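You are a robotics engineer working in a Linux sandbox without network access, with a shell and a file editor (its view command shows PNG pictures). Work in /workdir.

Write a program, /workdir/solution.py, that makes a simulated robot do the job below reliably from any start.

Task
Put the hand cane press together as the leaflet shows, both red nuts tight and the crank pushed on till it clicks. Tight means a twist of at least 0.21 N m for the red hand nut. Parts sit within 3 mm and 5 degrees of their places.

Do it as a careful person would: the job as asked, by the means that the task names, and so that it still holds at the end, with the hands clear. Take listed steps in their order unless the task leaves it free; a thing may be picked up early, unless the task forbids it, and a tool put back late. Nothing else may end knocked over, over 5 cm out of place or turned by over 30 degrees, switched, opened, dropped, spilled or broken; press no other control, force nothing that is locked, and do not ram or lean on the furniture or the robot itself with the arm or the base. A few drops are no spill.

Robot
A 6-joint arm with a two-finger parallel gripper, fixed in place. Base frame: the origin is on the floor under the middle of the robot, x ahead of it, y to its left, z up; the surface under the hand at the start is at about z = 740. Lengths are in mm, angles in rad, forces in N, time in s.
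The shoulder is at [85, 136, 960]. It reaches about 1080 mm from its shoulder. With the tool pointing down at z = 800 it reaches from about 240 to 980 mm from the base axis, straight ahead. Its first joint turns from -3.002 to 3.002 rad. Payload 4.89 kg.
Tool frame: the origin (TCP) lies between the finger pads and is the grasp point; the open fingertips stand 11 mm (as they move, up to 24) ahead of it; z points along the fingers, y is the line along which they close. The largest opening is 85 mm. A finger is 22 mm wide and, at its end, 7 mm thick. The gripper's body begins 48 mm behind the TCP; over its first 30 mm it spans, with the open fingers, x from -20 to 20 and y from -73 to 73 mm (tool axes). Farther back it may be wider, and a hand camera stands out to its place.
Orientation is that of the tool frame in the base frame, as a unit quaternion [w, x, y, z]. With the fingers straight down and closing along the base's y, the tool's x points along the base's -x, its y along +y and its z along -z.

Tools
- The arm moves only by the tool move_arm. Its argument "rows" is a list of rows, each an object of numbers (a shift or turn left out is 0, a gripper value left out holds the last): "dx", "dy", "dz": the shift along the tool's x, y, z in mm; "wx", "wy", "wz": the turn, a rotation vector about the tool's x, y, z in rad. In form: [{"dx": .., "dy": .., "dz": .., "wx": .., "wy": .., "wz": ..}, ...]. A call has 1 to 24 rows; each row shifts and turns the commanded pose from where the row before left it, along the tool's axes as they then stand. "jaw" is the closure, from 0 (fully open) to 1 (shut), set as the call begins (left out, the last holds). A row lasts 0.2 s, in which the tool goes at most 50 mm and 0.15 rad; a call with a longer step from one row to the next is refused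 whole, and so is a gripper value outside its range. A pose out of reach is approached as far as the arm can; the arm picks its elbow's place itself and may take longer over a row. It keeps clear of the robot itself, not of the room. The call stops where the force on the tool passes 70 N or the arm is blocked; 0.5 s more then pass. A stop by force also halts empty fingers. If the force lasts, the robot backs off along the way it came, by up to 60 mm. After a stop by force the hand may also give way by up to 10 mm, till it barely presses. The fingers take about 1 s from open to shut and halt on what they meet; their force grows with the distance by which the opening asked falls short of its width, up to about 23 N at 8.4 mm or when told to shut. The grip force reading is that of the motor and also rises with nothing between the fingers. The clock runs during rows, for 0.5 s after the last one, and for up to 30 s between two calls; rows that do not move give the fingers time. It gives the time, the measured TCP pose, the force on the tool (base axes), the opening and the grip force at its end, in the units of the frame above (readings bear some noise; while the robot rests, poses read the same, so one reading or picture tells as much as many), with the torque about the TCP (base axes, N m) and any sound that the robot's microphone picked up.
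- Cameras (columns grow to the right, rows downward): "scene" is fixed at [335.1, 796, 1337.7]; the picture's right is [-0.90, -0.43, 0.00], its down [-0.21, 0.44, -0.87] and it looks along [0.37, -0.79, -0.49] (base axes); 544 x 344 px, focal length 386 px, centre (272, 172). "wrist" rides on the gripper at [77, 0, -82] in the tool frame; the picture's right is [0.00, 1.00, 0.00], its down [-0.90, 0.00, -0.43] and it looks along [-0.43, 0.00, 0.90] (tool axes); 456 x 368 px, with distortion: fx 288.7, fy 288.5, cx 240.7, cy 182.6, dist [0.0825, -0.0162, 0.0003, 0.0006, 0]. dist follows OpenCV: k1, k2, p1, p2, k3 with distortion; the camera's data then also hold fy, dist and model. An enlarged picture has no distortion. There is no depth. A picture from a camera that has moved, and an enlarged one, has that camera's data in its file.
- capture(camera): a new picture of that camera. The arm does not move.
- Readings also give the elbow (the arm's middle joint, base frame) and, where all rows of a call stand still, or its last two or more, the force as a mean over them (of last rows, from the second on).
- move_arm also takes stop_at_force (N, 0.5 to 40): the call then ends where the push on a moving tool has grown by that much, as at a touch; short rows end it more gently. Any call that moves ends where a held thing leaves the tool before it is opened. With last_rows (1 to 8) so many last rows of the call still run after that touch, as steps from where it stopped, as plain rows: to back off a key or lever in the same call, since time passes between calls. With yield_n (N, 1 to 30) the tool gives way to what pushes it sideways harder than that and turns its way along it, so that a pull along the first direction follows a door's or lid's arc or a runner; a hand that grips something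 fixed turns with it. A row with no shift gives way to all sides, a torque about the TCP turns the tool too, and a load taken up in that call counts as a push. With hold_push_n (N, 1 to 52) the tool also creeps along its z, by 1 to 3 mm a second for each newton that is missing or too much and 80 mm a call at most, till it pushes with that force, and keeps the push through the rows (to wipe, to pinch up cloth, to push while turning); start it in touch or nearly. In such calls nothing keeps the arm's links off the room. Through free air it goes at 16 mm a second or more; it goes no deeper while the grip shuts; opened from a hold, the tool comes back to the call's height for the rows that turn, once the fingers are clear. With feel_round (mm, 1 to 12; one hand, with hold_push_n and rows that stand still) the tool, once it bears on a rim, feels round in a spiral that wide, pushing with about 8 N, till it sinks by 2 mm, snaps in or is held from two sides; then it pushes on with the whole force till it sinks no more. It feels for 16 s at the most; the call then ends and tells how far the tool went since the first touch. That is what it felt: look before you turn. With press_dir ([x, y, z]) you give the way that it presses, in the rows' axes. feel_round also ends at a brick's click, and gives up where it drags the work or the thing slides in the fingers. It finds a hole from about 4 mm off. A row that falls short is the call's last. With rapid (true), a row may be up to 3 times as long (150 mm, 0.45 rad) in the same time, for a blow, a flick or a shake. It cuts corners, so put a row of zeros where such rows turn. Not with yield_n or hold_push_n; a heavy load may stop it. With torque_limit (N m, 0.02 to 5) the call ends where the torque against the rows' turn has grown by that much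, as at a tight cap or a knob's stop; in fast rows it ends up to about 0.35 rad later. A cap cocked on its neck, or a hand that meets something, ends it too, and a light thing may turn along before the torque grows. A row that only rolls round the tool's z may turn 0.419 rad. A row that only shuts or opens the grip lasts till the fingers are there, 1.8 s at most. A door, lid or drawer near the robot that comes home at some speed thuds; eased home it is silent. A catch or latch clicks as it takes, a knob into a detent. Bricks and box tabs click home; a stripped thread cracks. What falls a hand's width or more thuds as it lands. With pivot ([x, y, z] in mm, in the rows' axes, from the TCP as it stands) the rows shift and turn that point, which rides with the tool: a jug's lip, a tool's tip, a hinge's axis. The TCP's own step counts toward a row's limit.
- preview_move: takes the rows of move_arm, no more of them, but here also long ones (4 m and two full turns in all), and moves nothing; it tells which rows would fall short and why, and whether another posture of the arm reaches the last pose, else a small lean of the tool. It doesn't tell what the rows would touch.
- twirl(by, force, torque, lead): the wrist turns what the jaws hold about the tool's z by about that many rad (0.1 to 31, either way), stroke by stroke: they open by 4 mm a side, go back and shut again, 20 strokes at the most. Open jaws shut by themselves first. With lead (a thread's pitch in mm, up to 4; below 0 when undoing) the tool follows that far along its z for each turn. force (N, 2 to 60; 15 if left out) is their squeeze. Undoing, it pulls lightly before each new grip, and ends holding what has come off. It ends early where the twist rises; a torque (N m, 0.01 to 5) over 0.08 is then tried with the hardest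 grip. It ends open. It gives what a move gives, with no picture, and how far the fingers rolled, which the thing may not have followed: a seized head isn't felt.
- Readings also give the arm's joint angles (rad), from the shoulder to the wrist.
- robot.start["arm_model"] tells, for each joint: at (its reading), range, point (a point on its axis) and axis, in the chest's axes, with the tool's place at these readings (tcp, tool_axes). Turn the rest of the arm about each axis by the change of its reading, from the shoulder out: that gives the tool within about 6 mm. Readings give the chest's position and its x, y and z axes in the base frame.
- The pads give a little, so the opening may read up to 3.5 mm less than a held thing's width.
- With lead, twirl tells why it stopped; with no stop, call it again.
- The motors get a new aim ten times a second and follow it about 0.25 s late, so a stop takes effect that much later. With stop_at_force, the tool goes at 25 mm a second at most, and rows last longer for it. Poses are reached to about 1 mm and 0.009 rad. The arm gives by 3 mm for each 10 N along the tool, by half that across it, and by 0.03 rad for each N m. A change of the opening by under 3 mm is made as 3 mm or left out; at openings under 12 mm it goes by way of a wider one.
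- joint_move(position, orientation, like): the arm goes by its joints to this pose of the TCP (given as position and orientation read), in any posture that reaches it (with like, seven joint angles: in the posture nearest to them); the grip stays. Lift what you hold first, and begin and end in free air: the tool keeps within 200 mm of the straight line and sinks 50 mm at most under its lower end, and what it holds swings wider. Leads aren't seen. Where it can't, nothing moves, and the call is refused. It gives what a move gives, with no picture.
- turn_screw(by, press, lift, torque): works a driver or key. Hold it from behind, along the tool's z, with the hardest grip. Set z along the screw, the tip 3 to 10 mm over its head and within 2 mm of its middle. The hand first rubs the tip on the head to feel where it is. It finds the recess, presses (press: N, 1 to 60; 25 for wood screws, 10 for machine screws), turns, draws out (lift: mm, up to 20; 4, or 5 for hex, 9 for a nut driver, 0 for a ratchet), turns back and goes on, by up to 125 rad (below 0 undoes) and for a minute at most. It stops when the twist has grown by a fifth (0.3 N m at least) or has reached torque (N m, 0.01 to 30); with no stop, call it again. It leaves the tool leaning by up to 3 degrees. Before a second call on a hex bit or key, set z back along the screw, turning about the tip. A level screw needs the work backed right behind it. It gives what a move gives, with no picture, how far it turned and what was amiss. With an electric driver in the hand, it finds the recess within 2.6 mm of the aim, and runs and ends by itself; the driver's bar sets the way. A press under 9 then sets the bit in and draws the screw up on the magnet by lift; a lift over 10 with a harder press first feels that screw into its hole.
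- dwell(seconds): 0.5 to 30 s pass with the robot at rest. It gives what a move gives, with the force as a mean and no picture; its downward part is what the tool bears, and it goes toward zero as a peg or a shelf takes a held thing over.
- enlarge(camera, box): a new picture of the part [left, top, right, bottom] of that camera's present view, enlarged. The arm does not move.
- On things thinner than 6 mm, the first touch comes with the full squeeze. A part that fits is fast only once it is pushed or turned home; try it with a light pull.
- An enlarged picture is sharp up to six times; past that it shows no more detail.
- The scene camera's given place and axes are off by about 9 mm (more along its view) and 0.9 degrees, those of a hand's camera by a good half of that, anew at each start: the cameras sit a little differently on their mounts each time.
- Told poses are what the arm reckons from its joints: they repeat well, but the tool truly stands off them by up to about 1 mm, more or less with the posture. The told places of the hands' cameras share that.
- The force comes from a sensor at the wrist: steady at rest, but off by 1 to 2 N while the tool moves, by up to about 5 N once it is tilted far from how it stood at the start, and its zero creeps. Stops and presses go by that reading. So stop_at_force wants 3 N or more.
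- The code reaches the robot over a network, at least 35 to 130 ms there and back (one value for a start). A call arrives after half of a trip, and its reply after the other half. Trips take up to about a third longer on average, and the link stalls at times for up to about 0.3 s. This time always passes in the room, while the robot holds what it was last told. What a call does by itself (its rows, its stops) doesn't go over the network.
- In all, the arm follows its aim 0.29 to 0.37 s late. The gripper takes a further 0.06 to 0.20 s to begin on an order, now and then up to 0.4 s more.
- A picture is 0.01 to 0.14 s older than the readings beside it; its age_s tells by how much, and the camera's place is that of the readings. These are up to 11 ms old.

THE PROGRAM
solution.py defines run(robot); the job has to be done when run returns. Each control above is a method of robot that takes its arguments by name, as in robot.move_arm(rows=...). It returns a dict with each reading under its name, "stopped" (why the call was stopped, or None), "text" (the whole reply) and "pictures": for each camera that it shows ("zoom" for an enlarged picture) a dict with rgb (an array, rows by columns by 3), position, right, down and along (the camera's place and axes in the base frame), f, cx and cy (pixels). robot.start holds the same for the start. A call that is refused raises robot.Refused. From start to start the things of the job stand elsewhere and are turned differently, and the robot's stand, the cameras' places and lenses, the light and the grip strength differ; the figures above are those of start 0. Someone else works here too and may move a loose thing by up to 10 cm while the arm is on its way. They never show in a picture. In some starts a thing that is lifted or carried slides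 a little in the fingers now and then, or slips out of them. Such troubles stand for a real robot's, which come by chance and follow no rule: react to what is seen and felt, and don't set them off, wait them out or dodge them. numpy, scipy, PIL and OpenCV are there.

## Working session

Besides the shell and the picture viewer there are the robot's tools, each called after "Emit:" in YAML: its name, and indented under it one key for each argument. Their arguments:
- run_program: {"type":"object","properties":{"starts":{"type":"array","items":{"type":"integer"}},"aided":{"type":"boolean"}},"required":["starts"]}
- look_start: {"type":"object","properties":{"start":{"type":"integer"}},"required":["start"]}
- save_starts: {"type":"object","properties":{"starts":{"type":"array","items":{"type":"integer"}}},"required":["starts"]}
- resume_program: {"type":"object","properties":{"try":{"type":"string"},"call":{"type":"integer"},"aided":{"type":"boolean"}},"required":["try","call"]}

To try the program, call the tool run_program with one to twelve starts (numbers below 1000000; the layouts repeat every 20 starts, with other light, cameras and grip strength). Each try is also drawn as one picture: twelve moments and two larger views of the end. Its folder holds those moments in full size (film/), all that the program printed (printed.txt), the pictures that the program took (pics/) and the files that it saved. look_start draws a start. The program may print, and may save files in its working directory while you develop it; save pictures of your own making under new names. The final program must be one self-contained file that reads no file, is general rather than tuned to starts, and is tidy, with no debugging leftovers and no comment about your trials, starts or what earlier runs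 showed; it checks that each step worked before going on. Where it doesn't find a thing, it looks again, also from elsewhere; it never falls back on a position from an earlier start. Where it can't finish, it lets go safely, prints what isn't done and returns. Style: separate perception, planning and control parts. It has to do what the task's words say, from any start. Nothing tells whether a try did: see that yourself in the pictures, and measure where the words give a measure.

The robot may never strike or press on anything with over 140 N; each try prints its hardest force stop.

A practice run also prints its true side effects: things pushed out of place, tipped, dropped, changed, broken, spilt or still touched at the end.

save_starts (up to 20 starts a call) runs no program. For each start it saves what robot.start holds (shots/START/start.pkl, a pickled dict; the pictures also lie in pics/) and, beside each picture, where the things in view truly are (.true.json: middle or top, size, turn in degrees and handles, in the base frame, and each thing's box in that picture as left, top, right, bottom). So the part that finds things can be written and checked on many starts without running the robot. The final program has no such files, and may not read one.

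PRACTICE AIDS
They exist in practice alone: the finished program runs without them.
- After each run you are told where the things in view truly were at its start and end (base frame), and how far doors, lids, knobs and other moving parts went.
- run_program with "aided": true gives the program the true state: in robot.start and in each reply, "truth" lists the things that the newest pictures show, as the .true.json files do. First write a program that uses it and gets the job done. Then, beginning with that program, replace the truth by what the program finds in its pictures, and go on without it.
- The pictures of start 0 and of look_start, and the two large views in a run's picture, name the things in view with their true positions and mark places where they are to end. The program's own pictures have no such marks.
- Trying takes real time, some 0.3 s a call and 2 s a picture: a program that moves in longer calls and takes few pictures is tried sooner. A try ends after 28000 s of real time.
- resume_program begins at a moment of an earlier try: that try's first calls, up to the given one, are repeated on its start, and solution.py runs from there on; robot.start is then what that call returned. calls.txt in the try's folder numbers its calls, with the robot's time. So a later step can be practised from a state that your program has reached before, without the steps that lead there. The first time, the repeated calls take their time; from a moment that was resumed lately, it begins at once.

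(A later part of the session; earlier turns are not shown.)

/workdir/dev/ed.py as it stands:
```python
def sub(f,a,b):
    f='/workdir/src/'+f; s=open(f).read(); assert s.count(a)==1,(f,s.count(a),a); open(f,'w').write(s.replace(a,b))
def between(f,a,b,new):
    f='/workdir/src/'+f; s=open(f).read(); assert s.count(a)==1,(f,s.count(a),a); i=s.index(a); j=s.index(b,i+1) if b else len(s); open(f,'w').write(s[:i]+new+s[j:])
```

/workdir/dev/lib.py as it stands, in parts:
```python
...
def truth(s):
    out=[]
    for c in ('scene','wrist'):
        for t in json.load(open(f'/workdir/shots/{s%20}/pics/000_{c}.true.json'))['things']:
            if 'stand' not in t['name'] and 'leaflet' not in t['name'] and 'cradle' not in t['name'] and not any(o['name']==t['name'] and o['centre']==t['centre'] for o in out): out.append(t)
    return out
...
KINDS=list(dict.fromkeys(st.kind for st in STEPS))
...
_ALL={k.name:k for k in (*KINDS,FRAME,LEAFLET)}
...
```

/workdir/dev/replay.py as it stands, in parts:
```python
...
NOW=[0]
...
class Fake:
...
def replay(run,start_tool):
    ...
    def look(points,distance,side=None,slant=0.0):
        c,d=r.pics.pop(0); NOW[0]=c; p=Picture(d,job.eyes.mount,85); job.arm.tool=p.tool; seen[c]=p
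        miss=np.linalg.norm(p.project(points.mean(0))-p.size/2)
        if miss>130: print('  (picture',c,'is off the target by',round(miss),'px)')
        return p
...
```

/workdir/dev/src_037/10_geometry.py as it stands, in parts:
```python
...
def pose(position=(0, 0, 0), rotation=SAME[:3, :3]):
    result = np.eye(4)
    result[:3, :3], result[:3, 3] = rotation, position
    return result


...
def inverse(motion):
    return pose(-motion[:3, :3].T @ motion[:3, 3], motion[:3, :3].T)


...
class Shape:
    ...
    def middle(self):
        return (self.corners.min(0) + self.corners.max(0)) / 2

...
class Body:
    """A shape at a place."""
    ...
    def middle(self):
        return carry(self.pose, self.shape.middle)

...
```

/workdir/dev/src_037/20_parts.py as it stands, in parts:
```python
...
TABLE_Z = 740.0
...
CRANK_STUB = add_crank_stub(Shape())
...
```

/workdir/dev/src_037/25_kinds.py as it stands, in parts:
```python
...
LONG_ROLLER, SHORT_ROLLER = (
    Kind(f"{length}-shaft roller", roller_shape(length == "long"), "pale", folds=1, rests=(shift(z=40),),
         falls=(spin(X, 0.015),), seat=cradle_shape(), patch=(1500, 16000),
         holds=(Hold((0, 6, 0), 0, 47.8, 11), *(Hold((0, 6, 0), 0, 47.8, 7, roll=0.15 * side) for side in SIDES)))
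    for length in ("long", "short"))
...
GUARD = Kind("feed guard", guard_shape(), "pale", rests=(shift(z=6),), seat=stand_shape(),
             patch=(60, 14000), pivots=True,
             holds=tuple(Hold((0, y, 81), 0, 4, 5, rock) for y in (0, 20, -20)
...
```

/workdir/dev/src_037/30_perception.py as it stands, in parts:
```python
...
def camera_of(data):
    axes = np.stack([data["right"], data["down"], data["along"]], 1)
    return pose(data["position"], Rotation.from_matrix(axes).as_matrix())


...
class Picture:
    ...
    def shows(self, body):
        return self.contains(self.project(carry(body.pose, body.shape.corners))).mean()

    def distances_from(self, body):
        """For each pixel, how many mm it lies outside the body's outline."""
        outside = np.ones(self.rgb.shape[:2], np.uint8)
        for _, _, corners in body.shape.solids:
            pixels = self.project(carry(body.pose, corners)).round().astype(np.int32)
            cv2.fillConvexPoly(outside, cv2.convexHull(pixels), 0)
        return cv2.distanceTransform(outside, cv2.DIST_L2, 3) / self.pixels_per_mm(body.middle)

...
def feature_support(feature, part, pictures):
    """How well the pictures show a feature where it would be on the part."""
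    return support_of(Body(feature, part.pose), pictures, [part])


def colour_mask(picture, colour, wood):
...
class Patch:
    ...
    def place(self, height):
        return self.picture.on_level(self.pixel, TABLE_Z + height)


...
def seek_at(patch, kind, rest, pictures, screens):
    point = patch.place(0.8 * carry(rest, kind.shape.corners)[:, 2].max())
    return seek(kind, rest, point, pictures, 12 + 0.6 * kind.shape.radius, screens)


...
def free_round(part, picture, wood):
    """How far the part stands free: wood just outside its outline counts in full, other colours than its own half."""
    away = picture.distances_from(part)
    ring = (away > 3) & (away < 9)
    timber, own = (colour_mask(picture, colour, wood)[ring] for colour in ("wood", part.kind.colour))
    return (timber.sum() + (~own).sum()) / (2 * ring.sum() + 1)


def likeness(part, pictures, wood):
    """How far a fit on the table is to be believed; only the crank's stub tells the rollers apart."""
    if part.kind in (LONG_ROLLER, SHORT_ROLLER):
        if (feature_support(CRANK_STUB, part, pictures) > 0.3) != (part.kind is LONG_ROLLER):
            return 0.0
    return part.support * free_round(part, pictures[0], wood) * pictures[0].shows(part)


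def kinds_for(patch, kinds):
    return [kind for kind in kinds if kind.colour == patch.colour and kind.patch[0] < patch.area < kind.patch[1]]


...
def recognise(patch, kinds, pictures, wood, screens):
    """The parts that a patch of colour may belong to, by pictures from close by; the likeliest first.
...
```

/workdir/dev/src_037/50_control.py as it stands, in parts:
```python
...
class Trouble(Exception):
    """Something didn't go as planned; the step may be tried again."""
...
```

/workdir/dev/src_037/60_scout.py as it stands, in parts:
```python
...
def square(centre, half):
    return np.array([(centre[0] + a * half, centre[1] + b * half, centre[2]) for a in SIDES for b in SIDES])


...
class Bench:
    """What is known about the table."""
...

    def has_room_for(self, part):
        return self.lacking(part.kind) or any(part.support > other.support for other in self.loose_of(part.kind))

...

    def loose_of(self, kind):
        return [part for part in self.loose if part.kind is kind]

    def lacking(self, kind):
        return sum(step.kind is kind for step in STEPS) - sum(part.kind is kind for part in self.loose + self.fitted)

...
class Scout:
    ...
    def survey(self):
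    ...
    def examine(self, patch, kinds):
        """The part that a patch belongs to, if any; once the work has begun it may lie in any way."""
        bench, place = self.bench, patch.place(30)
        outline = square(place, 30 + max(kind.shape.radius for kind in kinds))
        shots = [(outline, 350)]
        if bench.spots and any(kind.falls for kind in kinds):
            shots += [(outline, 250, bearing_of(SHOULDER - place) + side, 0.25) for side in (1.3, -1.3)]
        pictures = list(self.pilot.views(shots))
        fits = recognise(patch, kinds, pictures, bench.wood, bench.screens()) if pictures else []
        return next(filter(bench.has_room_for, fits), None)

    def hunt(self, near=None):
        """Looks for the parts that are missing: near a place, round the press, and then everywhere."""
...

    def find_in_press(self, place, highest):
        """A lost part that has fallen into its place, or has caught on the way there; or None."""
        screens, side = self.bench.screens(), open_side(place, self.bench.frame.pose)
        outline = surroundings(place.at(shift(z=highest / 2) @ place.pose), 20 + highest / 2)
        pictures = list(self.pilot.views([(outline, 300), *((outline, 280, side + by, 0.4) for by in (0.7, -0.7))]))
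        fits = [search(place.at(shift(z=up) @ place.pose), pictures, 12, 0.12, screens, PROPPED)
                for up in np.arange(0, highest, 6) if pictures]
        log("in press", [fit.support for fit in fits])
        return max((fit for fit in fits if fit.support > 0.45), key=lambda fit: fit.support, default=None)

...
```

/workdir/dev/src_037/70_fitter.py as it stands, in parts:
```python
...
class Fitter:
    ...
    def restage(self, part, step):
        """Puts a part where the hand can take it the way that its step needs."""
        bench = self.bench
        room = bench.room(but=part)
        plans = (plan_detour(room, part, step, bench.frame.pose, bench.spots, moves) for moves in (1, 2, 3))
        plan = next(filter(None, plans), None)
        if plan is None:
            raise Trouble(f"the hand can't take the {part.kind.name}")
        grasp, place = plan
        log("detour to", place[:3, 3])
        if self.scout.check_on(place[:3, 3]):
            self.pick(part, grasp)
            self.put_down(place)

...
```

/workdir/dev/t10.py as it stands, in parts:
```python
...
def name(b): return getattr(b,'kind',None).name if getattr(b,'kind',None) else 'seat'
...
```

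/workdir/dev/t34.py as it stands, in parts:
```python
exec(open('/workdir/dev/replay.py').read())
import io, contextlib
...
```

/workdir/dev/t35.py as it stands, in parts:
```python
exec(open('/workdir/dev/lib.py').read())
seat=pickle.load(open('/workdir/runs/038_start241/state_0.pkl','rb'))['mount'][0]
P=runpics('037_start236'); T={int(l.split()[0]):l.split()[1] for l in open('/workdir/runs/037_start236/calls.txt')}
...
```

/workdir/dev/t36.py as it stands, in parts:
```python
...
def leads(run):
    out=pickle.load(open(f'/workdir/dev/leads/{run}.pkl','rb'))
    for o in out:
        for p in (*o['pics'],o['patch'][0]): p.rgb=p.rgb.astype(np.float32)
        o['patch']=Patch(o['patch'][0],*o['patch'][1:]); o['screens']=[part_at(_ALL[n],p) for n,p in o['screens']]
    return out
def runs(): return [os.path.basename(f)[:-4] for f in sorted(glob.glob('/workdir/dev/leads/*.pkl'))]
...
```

```bash
cd /workdir; python3 - <<'E'
exec(open('/workdir/dev/ed.py').read())
between('30_perception.py','def likeness(','def kinds_for(','''def is_that_roller(part, pictures, wood):
    """Only the crank's stub tells the rollers apart; it is known by its edges and its colour."""
    stub, picture = Body(CRANK_STUB, part.pose), pictures[0]
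    pale = colour_mask(picture, "pale", wood)[picture.distances_from(stub) == 0]
    seen = feature_support(CRANK_STUB, part, pictures) > 0.2 and pale.sum() > 0.25 * pale.size
    return picture.shows(stub) == 1 and seen == (part.kind is LONG_ROLLER)


def likeness(part, pictures, wood):
    """How far a fit on the table is to be believed."""
    if part.kind in (LONG_ROLLER, SHORT_ROLLER) and not is_that_roller(part, pictures, wood):
        return 0.0
    return part.support * free_round(part, pictures[0], wood) * pictures[0].shows(part)


''')
between('60_scout.py','    def has_room_for(','    def loose_of(','''    def rivals_of(self, part):
        """The loose parts that can't be there if this one is: any in its place, and any too many of its kind."""
        rivals = [other for other in self.loose if np.linalg.norm(other.middle - part.middle) < 20]
        if not self.lacking(part.kind) and all(other.kind is not part.kind for other in rivals):
            rivals += sorted(self.loose_of(part.kind), key=lambda other: other.support)[:1]
        return rivals

    def has_room_for(self, part):
        return all(part.support > other.support for other in self.rivals_of(part))

    def add(self, part):
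        """Notes a loose part and what it is laid out in, in place of its rivals."""
        for rival in self.rivals_of(part):
            self.loose.remove(rival)
            self.fixtures = [body for body in self.fixtures if body.pose is not rival.pose]
        self.loose.append(part)
        if part.kind.seat and part.upright and abs(part.pose[2, 3] - TABLE_Z - part.kind.rests[0][2, 3]) < 3:
            self.fixtures.append(Body(part.kind.seat, part.pose))

''')
sub('60_scout.py','''    def find_in_press(''','''    def look_again(self, place):
        """Finds the parts round a place afresh, in case one of them was mistaken."""
        self.bench.loose = [part for part in self.bench.loose if np.linalg.norm(part.middle - place) > 130]
        self.hunt(place)

    def find_in_press(''')
sub('70_fitter.py','''        if plan is None:
            raise Trouble(f"the hand can't take''','''        if plan is None:
            self.scout.look_again(part.middle)
            raise Trouble(f"the hand can't take''')
E
grep -n -B2 -A8 '^class Body' src/10_geometry.py; for r in runs/030_* runs/036_* runs/029_*; do echo $(basename $r); awk '/== juice sieve/{f=1} /== long/{f=0} f' $r/log.txt | grep -E ' (grasp|settled|in|placed|TROUBLE) ' | sed 's/Hold(centre=//; s/, rock.*)//' | cut -c1-130; done
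```

```text
226-
227-@dataclass(eq=False)
228:class Body:
229-    """A shape at a place."""
230-    shape: Shape
231-    pose: np.ndarray
232-
233-    @property
234-    def middle(self):
235-        return carry(self.pose, self.shape.middle)
236-
030_start200
146 grasp (-52, 0, 31), closing=0, width=3, depth=5 0.26 25.00
165 settled [-0.3 -0.1 26.6 | 0.2 0.3 -0.0] [-0.3 -0.6 -0.5]
166 in [0.5 -0.4 -0.3 | -0.4 -0.1 -0.0] [-0.1 -0.7 0.2] (0.12 0.03 0.00)
174 placed 0.73 (0.67 0.78) [0.8 -0.7 -0.4 | -0.1 -0.3 0.0] 1.01
030_start201
144 grasp (52, 0, 31), closing=0, width=3, depth=5 0.26 25.00
164 settled [0.5 -0.6 27.5 | -0.1 0.3 0.1] [0.4 -0.5 -0.7]
165 in [0.6 0.0 -0.2 | -0.1 -0.2 0.0] [0.6 -0.2 0.3] (0.00 0.04 0.00)
173 placed 0.71 (0.72 0.70) [1.2 -0.1 -0.1 | -0.2 0.0 -0.4] 1.23
030_start202
140 grasp (52, 0, 31), closing=0, width=3, depth=5 0.35 25.00
144 TROUBLE the juice sieve isn't where it was
153 grasp (52, 0, 31), closing=0, width=3, depth=5 0.26 25.00
172 settled [-0.4 -0.3 27.5 | -0.2 -0.0 -0.0] [-0.8 0.3 0.1]
173 in [-0.3 0.3 -0.4 | -0.2 -0.0 -0.0] [0.3 -0.1 1.2] (0.02 0.00 -0.02)
181 placed 0.79 (0.76 0.80) [-0.3 0.7 -0.4 | -0.1 -0.1 -0.0] 0.91
030_start203
140 grasp (-52, 0, 31), closing=0, width=3, depth=5 0.26 25.00
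160 settled [0.7 0.3 27.2 | -0.4 0.0 0.2] [-0.3 -0.6 -0.1]
161 in [0.4 0.2 -0.4 | -0.0 -0.1 0.2] [-0.6 -0.5 -0.1] (0.07 -0.09 0.02)
169 placed 0.73 (0.82 0.62) [0.4 -0.8 -0.4 | 0.1 -0.4 -0.1] 0.98
030_start204
145 grasp (-52, 0, 31), closing=0, width=3, depth=5 0.26 25.00
167 settled [-0.3 0.3 26.7 | 0.2 0.3 0.0] [-0.3 0.0 -0.5]
168 in [0.2 0.4 -1.1 | 0.1 0.2 0.0] [-0.5 0.2 0.2] (-0.01 -0.06 0.00)
176 placed 0.75 (0.70 0.80) [-0.1 0.3 -0.2 | 0.1 0.0 0.1] 0.34
030_start205
146 grasp (-52, 0, 28), closing=1, width=30, depth=6 0.65 52.00
168 settled [-0.1 0.5 27.3 | -0.0 -0.3 0.2] [-0.6 0.0 -0.7]
169 in [0.0 -0.5 0.9 | -0.2 0.1 -0.3] [-0.4 0.5 0.5] (-0.06 -0.08 0.02)
176 placed 0.81 (0.89 0.73) [0.0 -0.3 -0.1 | 0.3 -0.1 -0.4] 0.38
030_start206
139 grasp (52, 0, 31), closing=0, width=3, depth=5 0.26 25.00
160 settled [0.7 0.2 27.2 | 0.0 -0.0 -0.2] [0.3 -0.8 -1.1]
161 in [0.3 0.0 -0.4 | 0.0 -0.0 -0.2] [1.3 -0.5 0.5] (0.01 0.14 0.01)
169 placed 0.78 (0.79 0.77) [-0.3 -0.2 -0.3 | -0.2 -0.4 -0.2] 0.53
030_start207
145 grasp (52, 0, 31), closing=0, width=3, depth=5 0.26 25.00
148 TROUBLE the juice sieve isn't where it was
157 grasp (52, 0, 31), closing=0, width=3, depth=5 0.26 25.00
173 settled [0.2 -0.0 27.1 | -0.2 -0.1 -0.1] [0.1 -0.5 -0.2]
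174 in [-0.6 -0.0 -0.2 | 0.1 0.1 0.1] [0.9 -0.4 0.2] (0.04 0.04 0.00)
182 placed 0.73 (0.72 0.73) [0.0 -0.7 -0.1 | 0.2 -0.1 -0.0] 0.77
030_start208
145 grasp (52, 0, 31), closing=0, width=3, depth=5 0.26 25.00
165 settled [-0.1 -0.0 26.8 | 0.1 -0.1 0.0] [0.0 -0.2 -0.1]
166 in [0.1 -0.2 9.3 | -0.1 0.3 -0.1] [-0.2 -0.1 -0.5] (0.06 0.00 -0.05)
168 TROUBLE the juice sieve doesn't go in
180 grasp (52, 0, 31), closing=0, width=3, depth=5 0.26 25.00
200 settled [0.5 0.0 27.5 | 0.2 -0.1 0.3] [-0.3 -0.1 -0.6]
201 in [0.2 -0.6 -0.3 | 0.1 -0.1 0.3] [-0.4 -0.5 0.4] (0.01 -0.13 0.02)
209 placed 0.71 (0.66 0.77) [-0.4 -1.1 -0.2 | 0.2 0.0 0.1] 1.19
030_start209
203 grasp (-52, 0, 31), closing=0, width=3, depth=5 0.26 25.00
223 settled [0.6 -0.3 26.8 | -0.0 -0.1 -0.1] [0.0 -0.1 -0.7]
224 in [0.7 -0.8 0.0 | -0.0 -0.1 -0.2] [0.1 -0.2 -0.1] (0.06 0.03 0.00)
232 placed 0.70 (0.67 0.73) [0.8 -0.4 -0.4 | 0.1 -0.1 -0.1] 1.00
030_start210
143 grasp (52, 0, 31), closing=0, width=3, depth=5 0.26 25.00
162 settled [0.0 0.4 26.8 | 0.2 -0.0 -0.1] [0.4 -0.4 0.0]
163 in [0.2 0.4 -0.4 | 0.1 0.0 -0.1] [0.0 0.0 0.6] (-0.03 -0.08 0.00)
171 placed 0.79 (0.75 0.81) [0.4 -0.1 -0.3 | -0.1 -0.1 -0.1] 0.50
030_start211
170 grasp (52, 0, 31), closing=0, width=3, depth=5 0.26 25.00
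189 settled [0.0 -0.0 27.2 | 0.1 0.2 0.1] [-0.3 0.2 -0.1]
190 in [-0.2 0.0 -0.2 | -0.2 -0.3 -0.4] [0.0 -0.2 0.6] (0.09 -0.03 0.00)
198 placed 0.85 (0.85 0.81) [-0.0 0.3 0.2 | -0.5 -0.4 -0.6] 0.50
036_start216
139 grasp (52, 0, 31), closing=0, width=3, depth=5 0.26 25.00
160 settled [-0.2 -0.4 26.9 | 0.1 0.2 0.2] [-0.2 -1.2 -0.7]
161 in [0.2 0.5 -0.1 | 0.2 -0.4 -0.2] [0.9 0.4 0.3] (-0.05 0.06 0.01)
169 placed 0.78 (0.83 0.70) [-0.0 -0.1 -0.1 | -0.2 -0.1 0.2] 0.13
036_start218
145 grasp (52, 0, 31), closing=0, width=3, depth=5 0.26 25.00
165 settled [-0.1 0.3 26.9 | 0.2 -0.2 -0.2] [-0.1 -0.5 0.0]
166 in [-0.2 0.1 -0.4 | -0.2 -0.1 -0.2] [0.8 -0.8 0.9] (0.13 0.05 0.01)
174 placed 0.80 (0.82 0.75) [-0.1 0.1 -0.3 | -0.1 -0.4 -0.1] 0.37
029_start102
146 grasp (52, 0, 31), closing=0, width=3, depth=5 0.35 25.00
164 TROUBLE dropped on purpose
263 in press (0.49 0.56 0.45 0.46 0.38 0.33)
263 seen in press 0.56 [-3.2 2.3 3.6 | 1.2 -0.1 -0.2]
266 grasp (-52, 0, 31), closing=0, width=3, depth=5 0.26 25.00
284 settled [0.1 -0.5 27.0 | 0.0 -0.1 -0.3] [1.1 -0.2 -0.8]
285 in [0.3 -0.5 9.6 | 0.0 -0.1 -0.3] [0.7 -0.2 0.5] (0.04 0.07 0.01)
287 TROUBLE the juice sieve doesn't go in
298 grasp (-52, 0, 31), closing=0, width=3, depth=5 0.26 25.00
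316 settled [-0.4 -0.1 27.4 | 0.0 0.4 -0.2] [0.3 -0.8 -1.2]
317 in [0.1 -0.3 9.1 | -0.4 -0.3 -0.1] [0.5 0.6 0.7] (-0.05 0.09 0.00)
319 TROUBLE the juice sieve doesn't go in
331 grasp (-52, 0, 31), closing=0, width=3, depth=5 0.26 25.00
350 settled [0.4 -0.6 27.1 | 0.0 -0.2 0.2] [0.5 0.0 -1.3]
351 in [0.5 -0.4 25.0 | 0.0 -0.2 0.2] [0.0 0.3 -0.1] (-0.08 0.05 -0.04)
352 TROUBLE the juice sieve doesn't go in
363 grasp (-52, 0, 31), closing=0, width=3, depth=5 0.26 25.00
366 TROUBLE the juice sieve isn't where it was
444 TROUBLE the juice sieve is nowhere to be seen
029_start104
145 grasp (-52, 0, 31), closing=0, width=3, depth=5 0.26 25.00
164 TROUBLE dropped on purpose
263 in press (0.81 0.81 0.57 0.43 0.41 0.34)
263 seen in press 0.81 [-9.3 -0.4 4.9 | -0.2 5.3 0.8]
266 grasp (-52, 0, 31), closing=0, width=3, depth=5 0.35 25.00
282 settled [-0.4 0.3 26.7 | 0.2 0.1 0.2] [-0.4 -0.1 -0.2]
283 in [0.1 -0.6 -0.6 | 0.1 0.1 0.2] [0.1 -0.3 0.9] (-0.03 -0.01 0.03)
291 placed 0.71 (0.75 0.65) [0.1 -0.9 0.1 | -0.1 -0.1 0.0] 0.94
029_start109
158 grasp (-52, 0, 31), closing=0, width=3, depth=5 0.26 25.00
178 settled [-0.5 -0.9 26.9 | 0.1 -0.0 -0.1] [-0.4 -0.1 -0.6]
179 in [-0.1 -0.3 -0.0 | 0.2 -0.1 -0.1] [0.0 0.0 -0.2] (-0.01 -0.03 0.03)
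187 placed 0.75 (0.73 0.77) [-0.7 -0.8 -0.5 | 0.1 0.1 -0.1] 1.24
029_start113
140 grasp (-52, 0, 31), closing=0, width=3, depth=5 0.35 25.00
159 settled [0.4 0.1 27.1 | 0.2 -0.1 -0.0] [0.0 0.1 -0.1]
160 in [0.5 -0.3 -0.3 | 0.2 -0.3 -0.0] [0.0 0.1 1.0] (-0.01 -0.01 0.03)
168 placed 0.71 (0.68 0.74) [-0.3 -0.3 -0.4 | -0.0 0.1 -0.3] 0.58
```

```bash
cd /workdir; cat > dev/t39.py <<'E'
exec(open('/workdir/dev/t36.py').read())
cv2.setNumThreads(1)
def log(*a): pass
for run in runs()[int(sys.argv[1])::2]:
    if '207' in run: continue
    s=int(run.split('start')[1]); T=truth(s); b=Bench(); line=''
    for o in leads(run)[:19]:
        if not o['pics']: continue
        kinds=[_ALL[k] for k in o['kinds']]
        if LONG_ROLLER in kinds and o['patch'].area<9000:
            fits=recognise(o['patch'],kinds,o['pics'],o['wood'],o['screens'])
        else: fits=[]; 
        t=min(T,key=lambda t:np.hypot(*(o['patch'].place(40)[:2]-t['centre'][:2])))
        if 'roller' in t['name'] and np.hypot(*(o['patch'].place(40)[:2]-t['centre'][:2]))<50:
            line+=f" | {t['name'][:1].upper()}:"
            for f in fits:
                u=[u for u in T if u['name']==f.kind.name]
                line+=f" {f.kind.name[:1]}{f.support:.2f}"+('' if u and np.hypot(*(f.middle[:2]-u[0]['centre'][:2]))<6 else '!')
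    print(run,line,flush=True)
E
export OMP_NUM_THREADS=1 OPENBLAS_NUM_THREADS=1; (timeout 550 nice python3 dev/t39.py 0 > /tmp/a0 & timeout 550 nice python3 dev/t39.py 1 > /tmp/a1; wait); sort /tmp/a0 /tmp/a1
```

```text
029_start102  | L: l0.55 j0.33! | S: s0.61 f0.39!
029_start104  | L: l0.61 f0.41! j0.33! | S: s0.61
029_start109  | L: l0.62 j0.39! f0.35! | S: s0.63 f0.61!
029_start113  | L: l0.61 f0.46! j0.35! | S: s0.63 f0.36!
030_start200  | L: l0.68 f0.38! j0.34! | S: s0.69 f0.44!
030_start201  | L: l0.63 f0.37! | S: s0.66 f0.41!
030_start202  | L: l0.58 f0.38! j0.38! | S: s0.60 f0.40!
030_start203  | L: l0.60 j0.37! | S: s0.67 f0.37!
030_start204  | S: s0.68 f0.53! j0.34! | L: l0.71 f0.54!
030_start205  | S: s0.69 j0.40! f0.37! | L: l0.63 f0.37!
030_start206  | L: l0.63 f0.42! j0.34! | S: s0.55 f0.39!
030_start208  | S: s0.68 | L: l0.56 f0.46!
030_start209  | L: l0.59 f0.41! j0.38! j0.37! | S: s0.59 f0.43!
030_start210  | L: l0.60 | S: s0.67 f0.47!
030_start211  | S: s0.65 l0.50 j0.38! f0.36! | L: l0.52 f0.39!
031_start212  | L: l0.64 f0.43! | S: s0.64 f0.51!
031_start213  | L: l0.65 f0.52! j0.39! j0.34! | S: s0.68 f0.34!
031_start214  | L: l0.65 | S: s0.69
031_start215  | L: l0.65 f0.47! j0.34! | S: s0.64 f0.39!
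031_start216 
031_start217  | L: j0.36! | S: l0.63
031_start218  | L: l0.62 | S: s0.64 f0.36!
031_start219  | L: l0.65 | S: s0.67 f0.62!
031_start220  | L: l0.65 f0.39! | S: s0.63 f0.45!
031_start221  | L: f0.34! | S: s0.58 f0.42! | L: l0.50
031_start222  | L: l0.50 f0.35! j0.35! | S: s0.59 f0.38!
031_start223  | L: l0.62 j0.45! f0.34! | S: s0.66 f0.45!
036_start216  | S: s0.60 f0.37! | L: l0.54 j0.33! f0.33!
036_start218  | L: l0.58 s0.35! | S: s0.65 f0.50!
037_start230  | L: l0.54 f0.43! s0.34! | S: f0.60! s0.58 | S:
037_start232  | L: l0.64 f0.55! | S: s0.67 f0.48!
037_start233  | L: l0.62 f0.47! j0.35! | S: s0.65 f0.49!
037_start234  | S: s0.67 j0.36! j0.34! | L: l0.59 f0.39! j0.34!
037_start235  | L: l0.61 f0.49! j0.35! j0.33! | S: s0.66
037_start236  | L: l0.62 f0.41! | S: s0.68 f0.57!
037_start237  | L: l0.57 | S: s0.63 j0.47! f0.40!
037_start238  | L: l0.58 j0.33! | S: s0.65 f0.48!
037_start239  | L: l0.64 | S: s0.67 f0.42!
037_start240  | S: s0.54 f0.40! j0.34! | L: l0.58
037_start241  | L: l0.57 f0.34! | S: s0.58 f0.39! | S: | S:
```

```bash
cd /workdir; sed -i 's/return picture.shows(stub) == 1 and/return picture.shows(stub) > 0.7 and/' src/30_perception.py; cat dev/leads/*.txt | grep -B1 -E 'lead pale.*feed guard' | grep -v '^--' | paste - - | sed -E 's/.*guar ([0-9.]+).*lead pale ([0-9]+).*/\2:\1/' | sort -n | tr '\n' ' '; echo; cat dev/leads/*.txt | grep -E 'lead pale.*roller' | awk '{print $4}' | sort -n | tr '\n' ' '; echo; cat runs/0[12]*/log.txt 2>/dev/null | grep -E 'lead pale.*feed guard' | awk '{print $4}' | sort -n | tail -22 | tr '\n' ' '
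```

```text
434:0.94 490:0.66 490:0.84 573:0.64 576:0.73 610:0.78 611:0.82 638:0.97 640:0.77 652:0.84 667:0.84 671:0.95 710:0.96 721:0.98 727:0.91 750:0.80 759:0.91 763:0.95 768:0.92 775:0.96 795:0.95 799:0.94 803:0.90 811:0.93 819:0.92 829:0.97 831:0.94 838:0.94 840:0.98 851:0.97 852:0.94 861:0.93 861:0.98 906:0.98 945:0.97 963:0.98 967:0.62 1015:0.88 1026:0.87 4683:0.38 4895:0.60 5177:0.39 5269:0.34 5614:0.34 6225:0.37 7799:0.38 
1667 2473 3165 4046 4316 4341 4554 4716 4733 4760 4785 4813 4838 4863 4867 4933 5039 5049 5052 5089 5098 5108 5112 5112 5124 5125 5159 5175 5188 5195 5197 5211 5218 5222 5235 5277 5285 5291 5291 5296 5333 5344 5345 5354 5385 5393 5395 5412 5421 5424 5433 5463 5495 5517 5524 5541 5566 5605 5625 5632 5643 5658 5667 5670 5689 5726 5726 5799 5884 5897 5951 6012 6034 6134 6142 6216 6296 6326 6397 
943 945 946 946 949 950 952 954 957 990 1047 1081 4795 4796 5308 5325 5459 6225 6609 7343 7406 9424 
```

```bash
cd /workdir; grep -B1 -E 'lead pale [0-9]{4,} .*feed guard' runs/0[12]*/log.txt | grep -v '^--' | paste - - | grep -v -E 'pale 10[0-9][0-9] ' | sed -E 's/runs\/([^/]*)\/log.txt.*guar ([0-9.]+).*lead pale ([0-9]+) (\[[^]]*\]).*/\1 \2 \3 \4/' | while read r s a p; do n=${r##*start}; echo "$r $s $a $p true: $(python3 -c "
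import json
for c in ('scene','wrist'):
  print([[round(v) for v in t['centre']] for t in json.load(open('shots/%d/pics/000_%s.true.json'%($n%20,c)))['things'] if t['name']=='feed guard'],end='')")"; done
```

```text
019_start104 0.50 5459 [652.9 406.3 770.0] true: [[882, -219, 789]][[882, -219, 789]]
019_start110 0.68 5325 [643.5 175.0 770.0] true: [[779, -373, 789]][[779, -373, 789]]
020_start117 0.53 5308 [715.7 270.8 770.0] true: [[902, -408, 789]][[902, -408, 789]]
020_start126 0.68 6609 [657.7 281.3 770.0] true: [[929, -291, 789]][[929, -291, 789]]
020_start131 0.51 4795 [876.1 435.3 770.0] true: [[258, 672, 789]][[258, 672, 789]]
021_start123 0.34 7343 [410.3 -177.0 770.0] true: [[830, -245, 789]][[830, -245, 789]]
026_start105 0.76 7406 [816.5 -300.9 770.0] true: [[911, -371, 789]][[911, -371, 789]]
026_start112 0.39 4796 [416.0 -217.9 770.0] true: [[834, -291, 789]][[834, -291, 789]]
026_start117 0.74 9424 [937.9 -380.9 770.0] true: [[902, -408, 789]][[902, -408, 789]]
029_start113 0.37 6225 [411.2 -178.7 770.0] true: [[810, -243, 789]][[810, -243, 789]]
```

```bash
cd /workdir; python3 - <<'E'
exec(open('/workdir/dev/ed.py').read())
sub('25_kinds.py','patch=(60, 14000)','patch=(60, 3000)')
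E
cat > dev/t40.py <<'E'
exec(open('/workdir/dev/replay.py').read())
import io, contextlib
cv2.setNumThreads(1)
seat=pickle.load(open('/workdir/runs/038_start241/state_0.pkl','rb'))['mount'][0]
for run in sys.argv[1:]:
    r=Fake(run); job,seen=replay(run,camera_of(r.w)@inverse(seat)); buf=io.StringIO(); T=truth(int(run.split('start')[1]))
    with contextlib.redirect_stdout(buf):
        try: job.scout.survey()
        except Exception as e: print('EXC',repr(e))
    t=buf.getvalue(); b=job.bench
    err=[min([np.hypot(*(p.middle[:2]-u['centre'][:2])) for u in T if u['name']==p.kind.name] or [0]) for p in b.loose]
    print(run,'last call',NOW[0],'parts',len(b.loose),'fixtures',len(b.fixtures),'worst',round(max(err),1),'hunts',t.count('hunt'),'off',t.count('off the target'),'EXC' in t,flush=True)
E
export OMP_NUM_THREADS=1 OPENBLAS_NUM_THREADS=1; (timeout 550 nice python3 dev/t40.py 037_start241 031_start217 037_start236 037_start231 037_start234 029_start109 > /tmp/a0 & timeout 550 nice python3 dev/t40.py 037_start230 031_start221 031_start219 030_start211 036_start218 037_start240 > /tmp/a1; wait); cat /tmp/a0 /tmp/a1
```

```text
037_start241 last call 106 parts 13 fixtures 4 worst 1.7 hunts 0 off 0 False
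031_start217 last call 329 parts 10 fixtures 4 worst 291.7 hunts 22 off 52 False
037_start236 last call 103 parts 13 fixtures 4 worst 1.0 hunts 0 off 0 False
037_start231 last call 105 parts 13 fixtures 4 worst 0.9 hunts 0 off 0 False
037_start230 last call 111 parts 13 fixtures 4 worst 3.3 hunts 0 off 1 False
031_start221 last call 403 parts 8 fixtures 3 worst 284.5 hunts 22 off 72 False
031_start219 last call 108 parts 13 fixtures 4 worst 3.0 hunts 0 off 0 False
030_start211 last call 104 parts 13 fixtures 4 worst 1.8 hunts 0 off 0 False
036_start218 last call 108 parts 13 fixtures 4 worst 2.3 hunts 0 off 0 False
037_start240 last call 107 parts 13 fixtures 4 worst 1.6 hunts 0 off 0 False
```

```bash
cd /workdir; cat > dev/t41.py <<'E'
exec(open('/workdir/dev/replay.py').read())
cv2.setNumThreads(1)
seat=pickle.load(open('/workdir/runs/038_start241/state_0.pkl','rb'))['mount'][0]
run=sys.argv[1]; r=Fake(run); job,seen=replay(run,camera_of(r.w)@inverse(seat)); job.arm.robot.pics[:]=job.arm.robot.pics[:29]
try: job.scout.survey()
except IndexError: pass
E
export OMP_NUM_THREADS=1 OPENBLAS_NUM_THREADS=1; (timeout 300 nice python3 dev/t41.py 031_start217 > /tmp/a0 & timeout 300 nice python3 dev/t41.py 031_start221 > /tmp/a1; wait); for p in "a0 217" "a1 221"; do set -- $p; echo NEW $2; grep -v frame /tmp/$1 | sed -n 6,19p | cut -c1-110; echo OLD; grep -v frame dev/leads/031_start$2.txt | sed -n 6,19p | cut -c1-110; done
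```

```text
NEW 217
71 fits ((pan 0.23) (siev 0.36) (roll 0.00) (roll 0.00))
71 lead pale 5495 [631.7 244.0 770.0] None None
74 fits ((pan 0.31) (siev 0.34) (roll 0.63) (roll 0.00))
74 lead pale 5197 [713.1 271.0 770.0] long-shaft roller [-0.0 -0.0 1.0 779.2]
77 fits ((brid 0.59))
77 lead green 4628 [747.7 -307.7 770.0] top bridge [-0.0 -0.0 1.0 739.2]
  (picture 81 is off the target by 174 px)
81 fits ((pan 0.33) (siev 0.26) (roll 0.00) (roll 0.00))
81 lead pale 3629 [701.8 293.8 770.0] None None
  (picture 84 is off the target by 1031 px)
84 fits ((roll 0.00) (roll 0.00) (bear 0.00) (guar 0.00))
84 lead pale 2079 [684.6 469.7 770.0] None None
  (picture 87 is off the target by 496 px)
87 fits ((bear 0.00))
OLD
71 fits ((pan 0.23) (siev 0.36) (roll 0.51) (roll 0.00) (guar 0.24))
71 lead pale 5495 [631.7 244.0 770.0] long-shaft roller [-0.0 -0.0 1.0 779.3]
74 fits ((pan 0.30) (siev 0.33) (roll 0.00) (roll 0.66) (guar 0.26))
74 lead pale 5197 [713.1 271.0 770.0] short-shaft roller [-0.0 -0.0 1.0 779.0]
77 fits ((brid 0.59))
77 lead green 4628 [747.7 -307.7 770.0] top bridge [-0.0 -0.0 1.0 739.2]
81 fits ((roll 0.00) (roll 0.11) (bear 0.14) (guar 0.28))
81 lead pale 2079 [684.6 469.7 770.0] None None
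84 fits ((bear 0.70))
84 lead bronze 1654 [944.0 -68.4 770.0] bronze bearing [0.0 -0.0 1.0 739.4]
87 fits ((bear 0.68))
87 lead bronze 1356 [640.0 -14.3 770.0] bronze bearing [0.0 0.0 1.0 740.0]
90 fits ((brid 0.17) (cran 0.65) (cran 0.29))
90 lead green 1314 [869.5 -179.3 770.0] hand crank [-0.0 0.0 1.0 750.6]
NEW 221
71 fits ((pan 0.26) (siev 0.18) (roll 0.00) (roll 0.14))
71 lead pale 7077 [411.1 -181.7 770.0] None None
74 fits ((brid 0.67))
74 lead green 7077 [634.1 -169.0 770.0] top bridge [0.0 0.0 1.0 740.0]
77 fits ((pan 0.23) (siev 0.16) (roll 0.00) (roll 0.00))
77 lead pale 5269 [524.4 414.2 770.0] None None
80 fits ((pan 0.31) (siev 0.28) (roll 0.00) (roll 0.58))
80 lead pale 5125 [607.3 390.0 770.0] short-shaft roller [-0.0 -0.0 1.0 779.5]
  (picture 83 is off the target by 287 px)
83 fits ((roll 0.00) (roll 0.00) (bear 0.06) (guar 0.15))
83 lead pale 2423 [508.0 381.1 770.0] None None
  (picture 86 is off the target by 631 px)
86 fits ((roll 0.00) (roll 0.00) (bear 0.00) (guar 0.00))
86 lead pale 1970 [585.5 620.3 770.0] None None
OLD
71 fits ((pan 0.26) (siev 0.18) (roll 0.00) (roll 0.14) (guar 0.19))
71 lead pale 7077 [411.1 -181.7 770.0] None None
74 fits ((brid 0.67))
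74 lead green 7077 [634.1 -169.0 770.0] top bridge [0.0 0.0 1.0 740.0]
77 fits ((pan 0.23) (siev 0.16) (roll 0.00) (roll 0.00) (guar 0.34))
77 lead pale 5269 [524.4 414.2 770.0] feed guard [-0.0 -0.0 1.0 746.4]
80 fits ((pan 0.31) (siev 0.24) (roll 0.00) (roll 0.58) (guar 0.42))
80 lead pale 5125 [607.3 390.0 770.0] short-shaft roller [-0.0 -0.0 1.0 779.5]
83 fits ((roll 0.00) (roll 0.11) (bear 0.11) (guar 0.18))
83 lead pale 1970 [585.5 620.3 770.0] None None
86 fits ((brid 0.18) (cran 0.56) (cran 0.22))
86 lead green 1274 [792.5 -49.7 770.0] hand crank [0.0 -0.0 1.0 751.8]
89 fits ((bear 0.61) (guar 0.22))
89 lead pale 1182 [668.7 -48.6 770.0] nylon bearing [0.0 -0.0 1.0 740.6]
```

```bash
cd /workdir; python3 - <<'E'
exec(open('/workdir/dev/ed.py').read())
sub('30_perception.py','pictures, 12 + 0.6 * kind.shape.radius, screens)','pictures, min(56, 12 + 0.6 * kind.shape.radius), screens)')
sub('60_scout.py','''        outline = square(place, 30 + max(kind.shape.radius for kind in kinds))
        shots = [(outline, 350)]
''','''        radius = max(kind.shape.radius for kind in kinds)
        outline = square(place, 30 + radius)
        shots = [(outline, max(350, 4.2 * radius))]
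''')
E
python3 -c "
exec(open('/workdir/dev/lib.py').read()); print([(k.name,round(k.shape.radius)) for k in KINDS])"
sed -i "s/kinds=\[_ALL\[k\] for k in o\['kinds'\]\]/kinds=kinds_for(o['patch'],[_ALL[k] for k in o['kinds']])/" dev/t39.py
export OMP_NUM_THREADS=1 OPENBLAS_NUM_THREADS=1; (timeout 550 nice python3 dev/t39.py 0 > /tmp/a0 & timeout 550 nice python3 dev/t39.py 1 > /tmp/a1; wait); sort /tmp/a0 /tmp/a1
```

```text
[('juice pan', 76), ('juice sieve', 71), ('long-shaft roller', 97), ('bronze bearing', 34), ('short-shaft roller', 84), ('nylon bearing', 31), ('feed guard', 75), ('top bridge', 85), ('red hand nut', 18), ('hand crank', 55)]
029_start102  | L: l0.54 j0.33! | S: s0.61
029_start104  | L: l0.61 j0.33! | S: s0.60
029_start109  | L: l0.62 j0.38! | S: s0.63
029_start113  | L: l0.61 j0.35! | S: s0.63
030_start200  | L: l0.68 j0.34! | S: s0.69
030_start201  | L: l0.63 | S: s0.66
030_start202  | L: l0.58 j0.38! | S: s0.60
030_start203  | L: l0.60 j0.38! | S: s0.67
030_start204  | S: s0.68 j0.34! | L: l0.71
030_start205  | S: s0.69 j0.40! | L: l0.63
030_start206  | L: l0.63 j0.34! | S: s0.55
030_start208  | S: s0.68 | L: l0.57
030_start209  | L: l0.58 j0.38! j0.37! | S: s0.59
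030_start210  | L: l0.60 | S: s0.67
030_start211  | S: s0.65 j0.38! | L: l0.52
031_start212  | L: l0.64 j0.33! | S: s0.64
031_start213  | L: l0.65 j0.39! j0.34! | S: s0.68
031_start214  | L: l0.65 | S: s0.69
031_start215  | L: l0.65 j0.34! | S: s0.64
031_start216 
031_start217  | L: j0.36! | S:
031_start218  | L: l0.62 | S: s0.64
031_start219  | L: l0.66 | S: s0.67
031_start220  | L: l0.65 | S: s0.63
031_start221  | L: l0.58 | S: s0.58 | L: l0.50
031_start222  | L: l0.50 j0.35! | S: s0.59
031_start223  | L: l0.62 | S: s0.65
036_start216  | S: s0.60 | L: l0.54 j0.33!
036_start218  | L: l0.59 s0.35! | S: s0.65
037_start230  | L: l0.54 s0.35! | S: s0.58 | S:
037_start232  | L: l0.64 | S: s0.67
037_start233  | L: l0.62 j0.35! | S: s0.65
037_start234  | S: s0.67 j0.36! j0.34! | L: l0.59
037_start235  | L: l0.61 j0.35! j0.33! | S: s0.66
037_start236  | L: l0.62 | S: s0.68
037_start237  | L: l0.57 | S: s0.63 j0.47!
037_start238  | L: l0.58 j0.33! | S: s0.65
037_start239  | L: l0.64 | S: s0.68
037_start240  | S: s0.54 j0.34! | L: l0.58
037_start241  | L: l0.57 | S: s0.58 | S: | S:
```

```bash
cd /workdir; python3 dev/final.py; python3 -m py_compile solution.py && echo ok; rm -rf dev/src_039; cp -r src dev/src_039; cp solution.py dev/solution_039.py; md5sum solution.py
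```

```text
2046 lines; longest 120
ok
1d7ac59eeaf0f127bcd7021e10d8316c  solution.py
```

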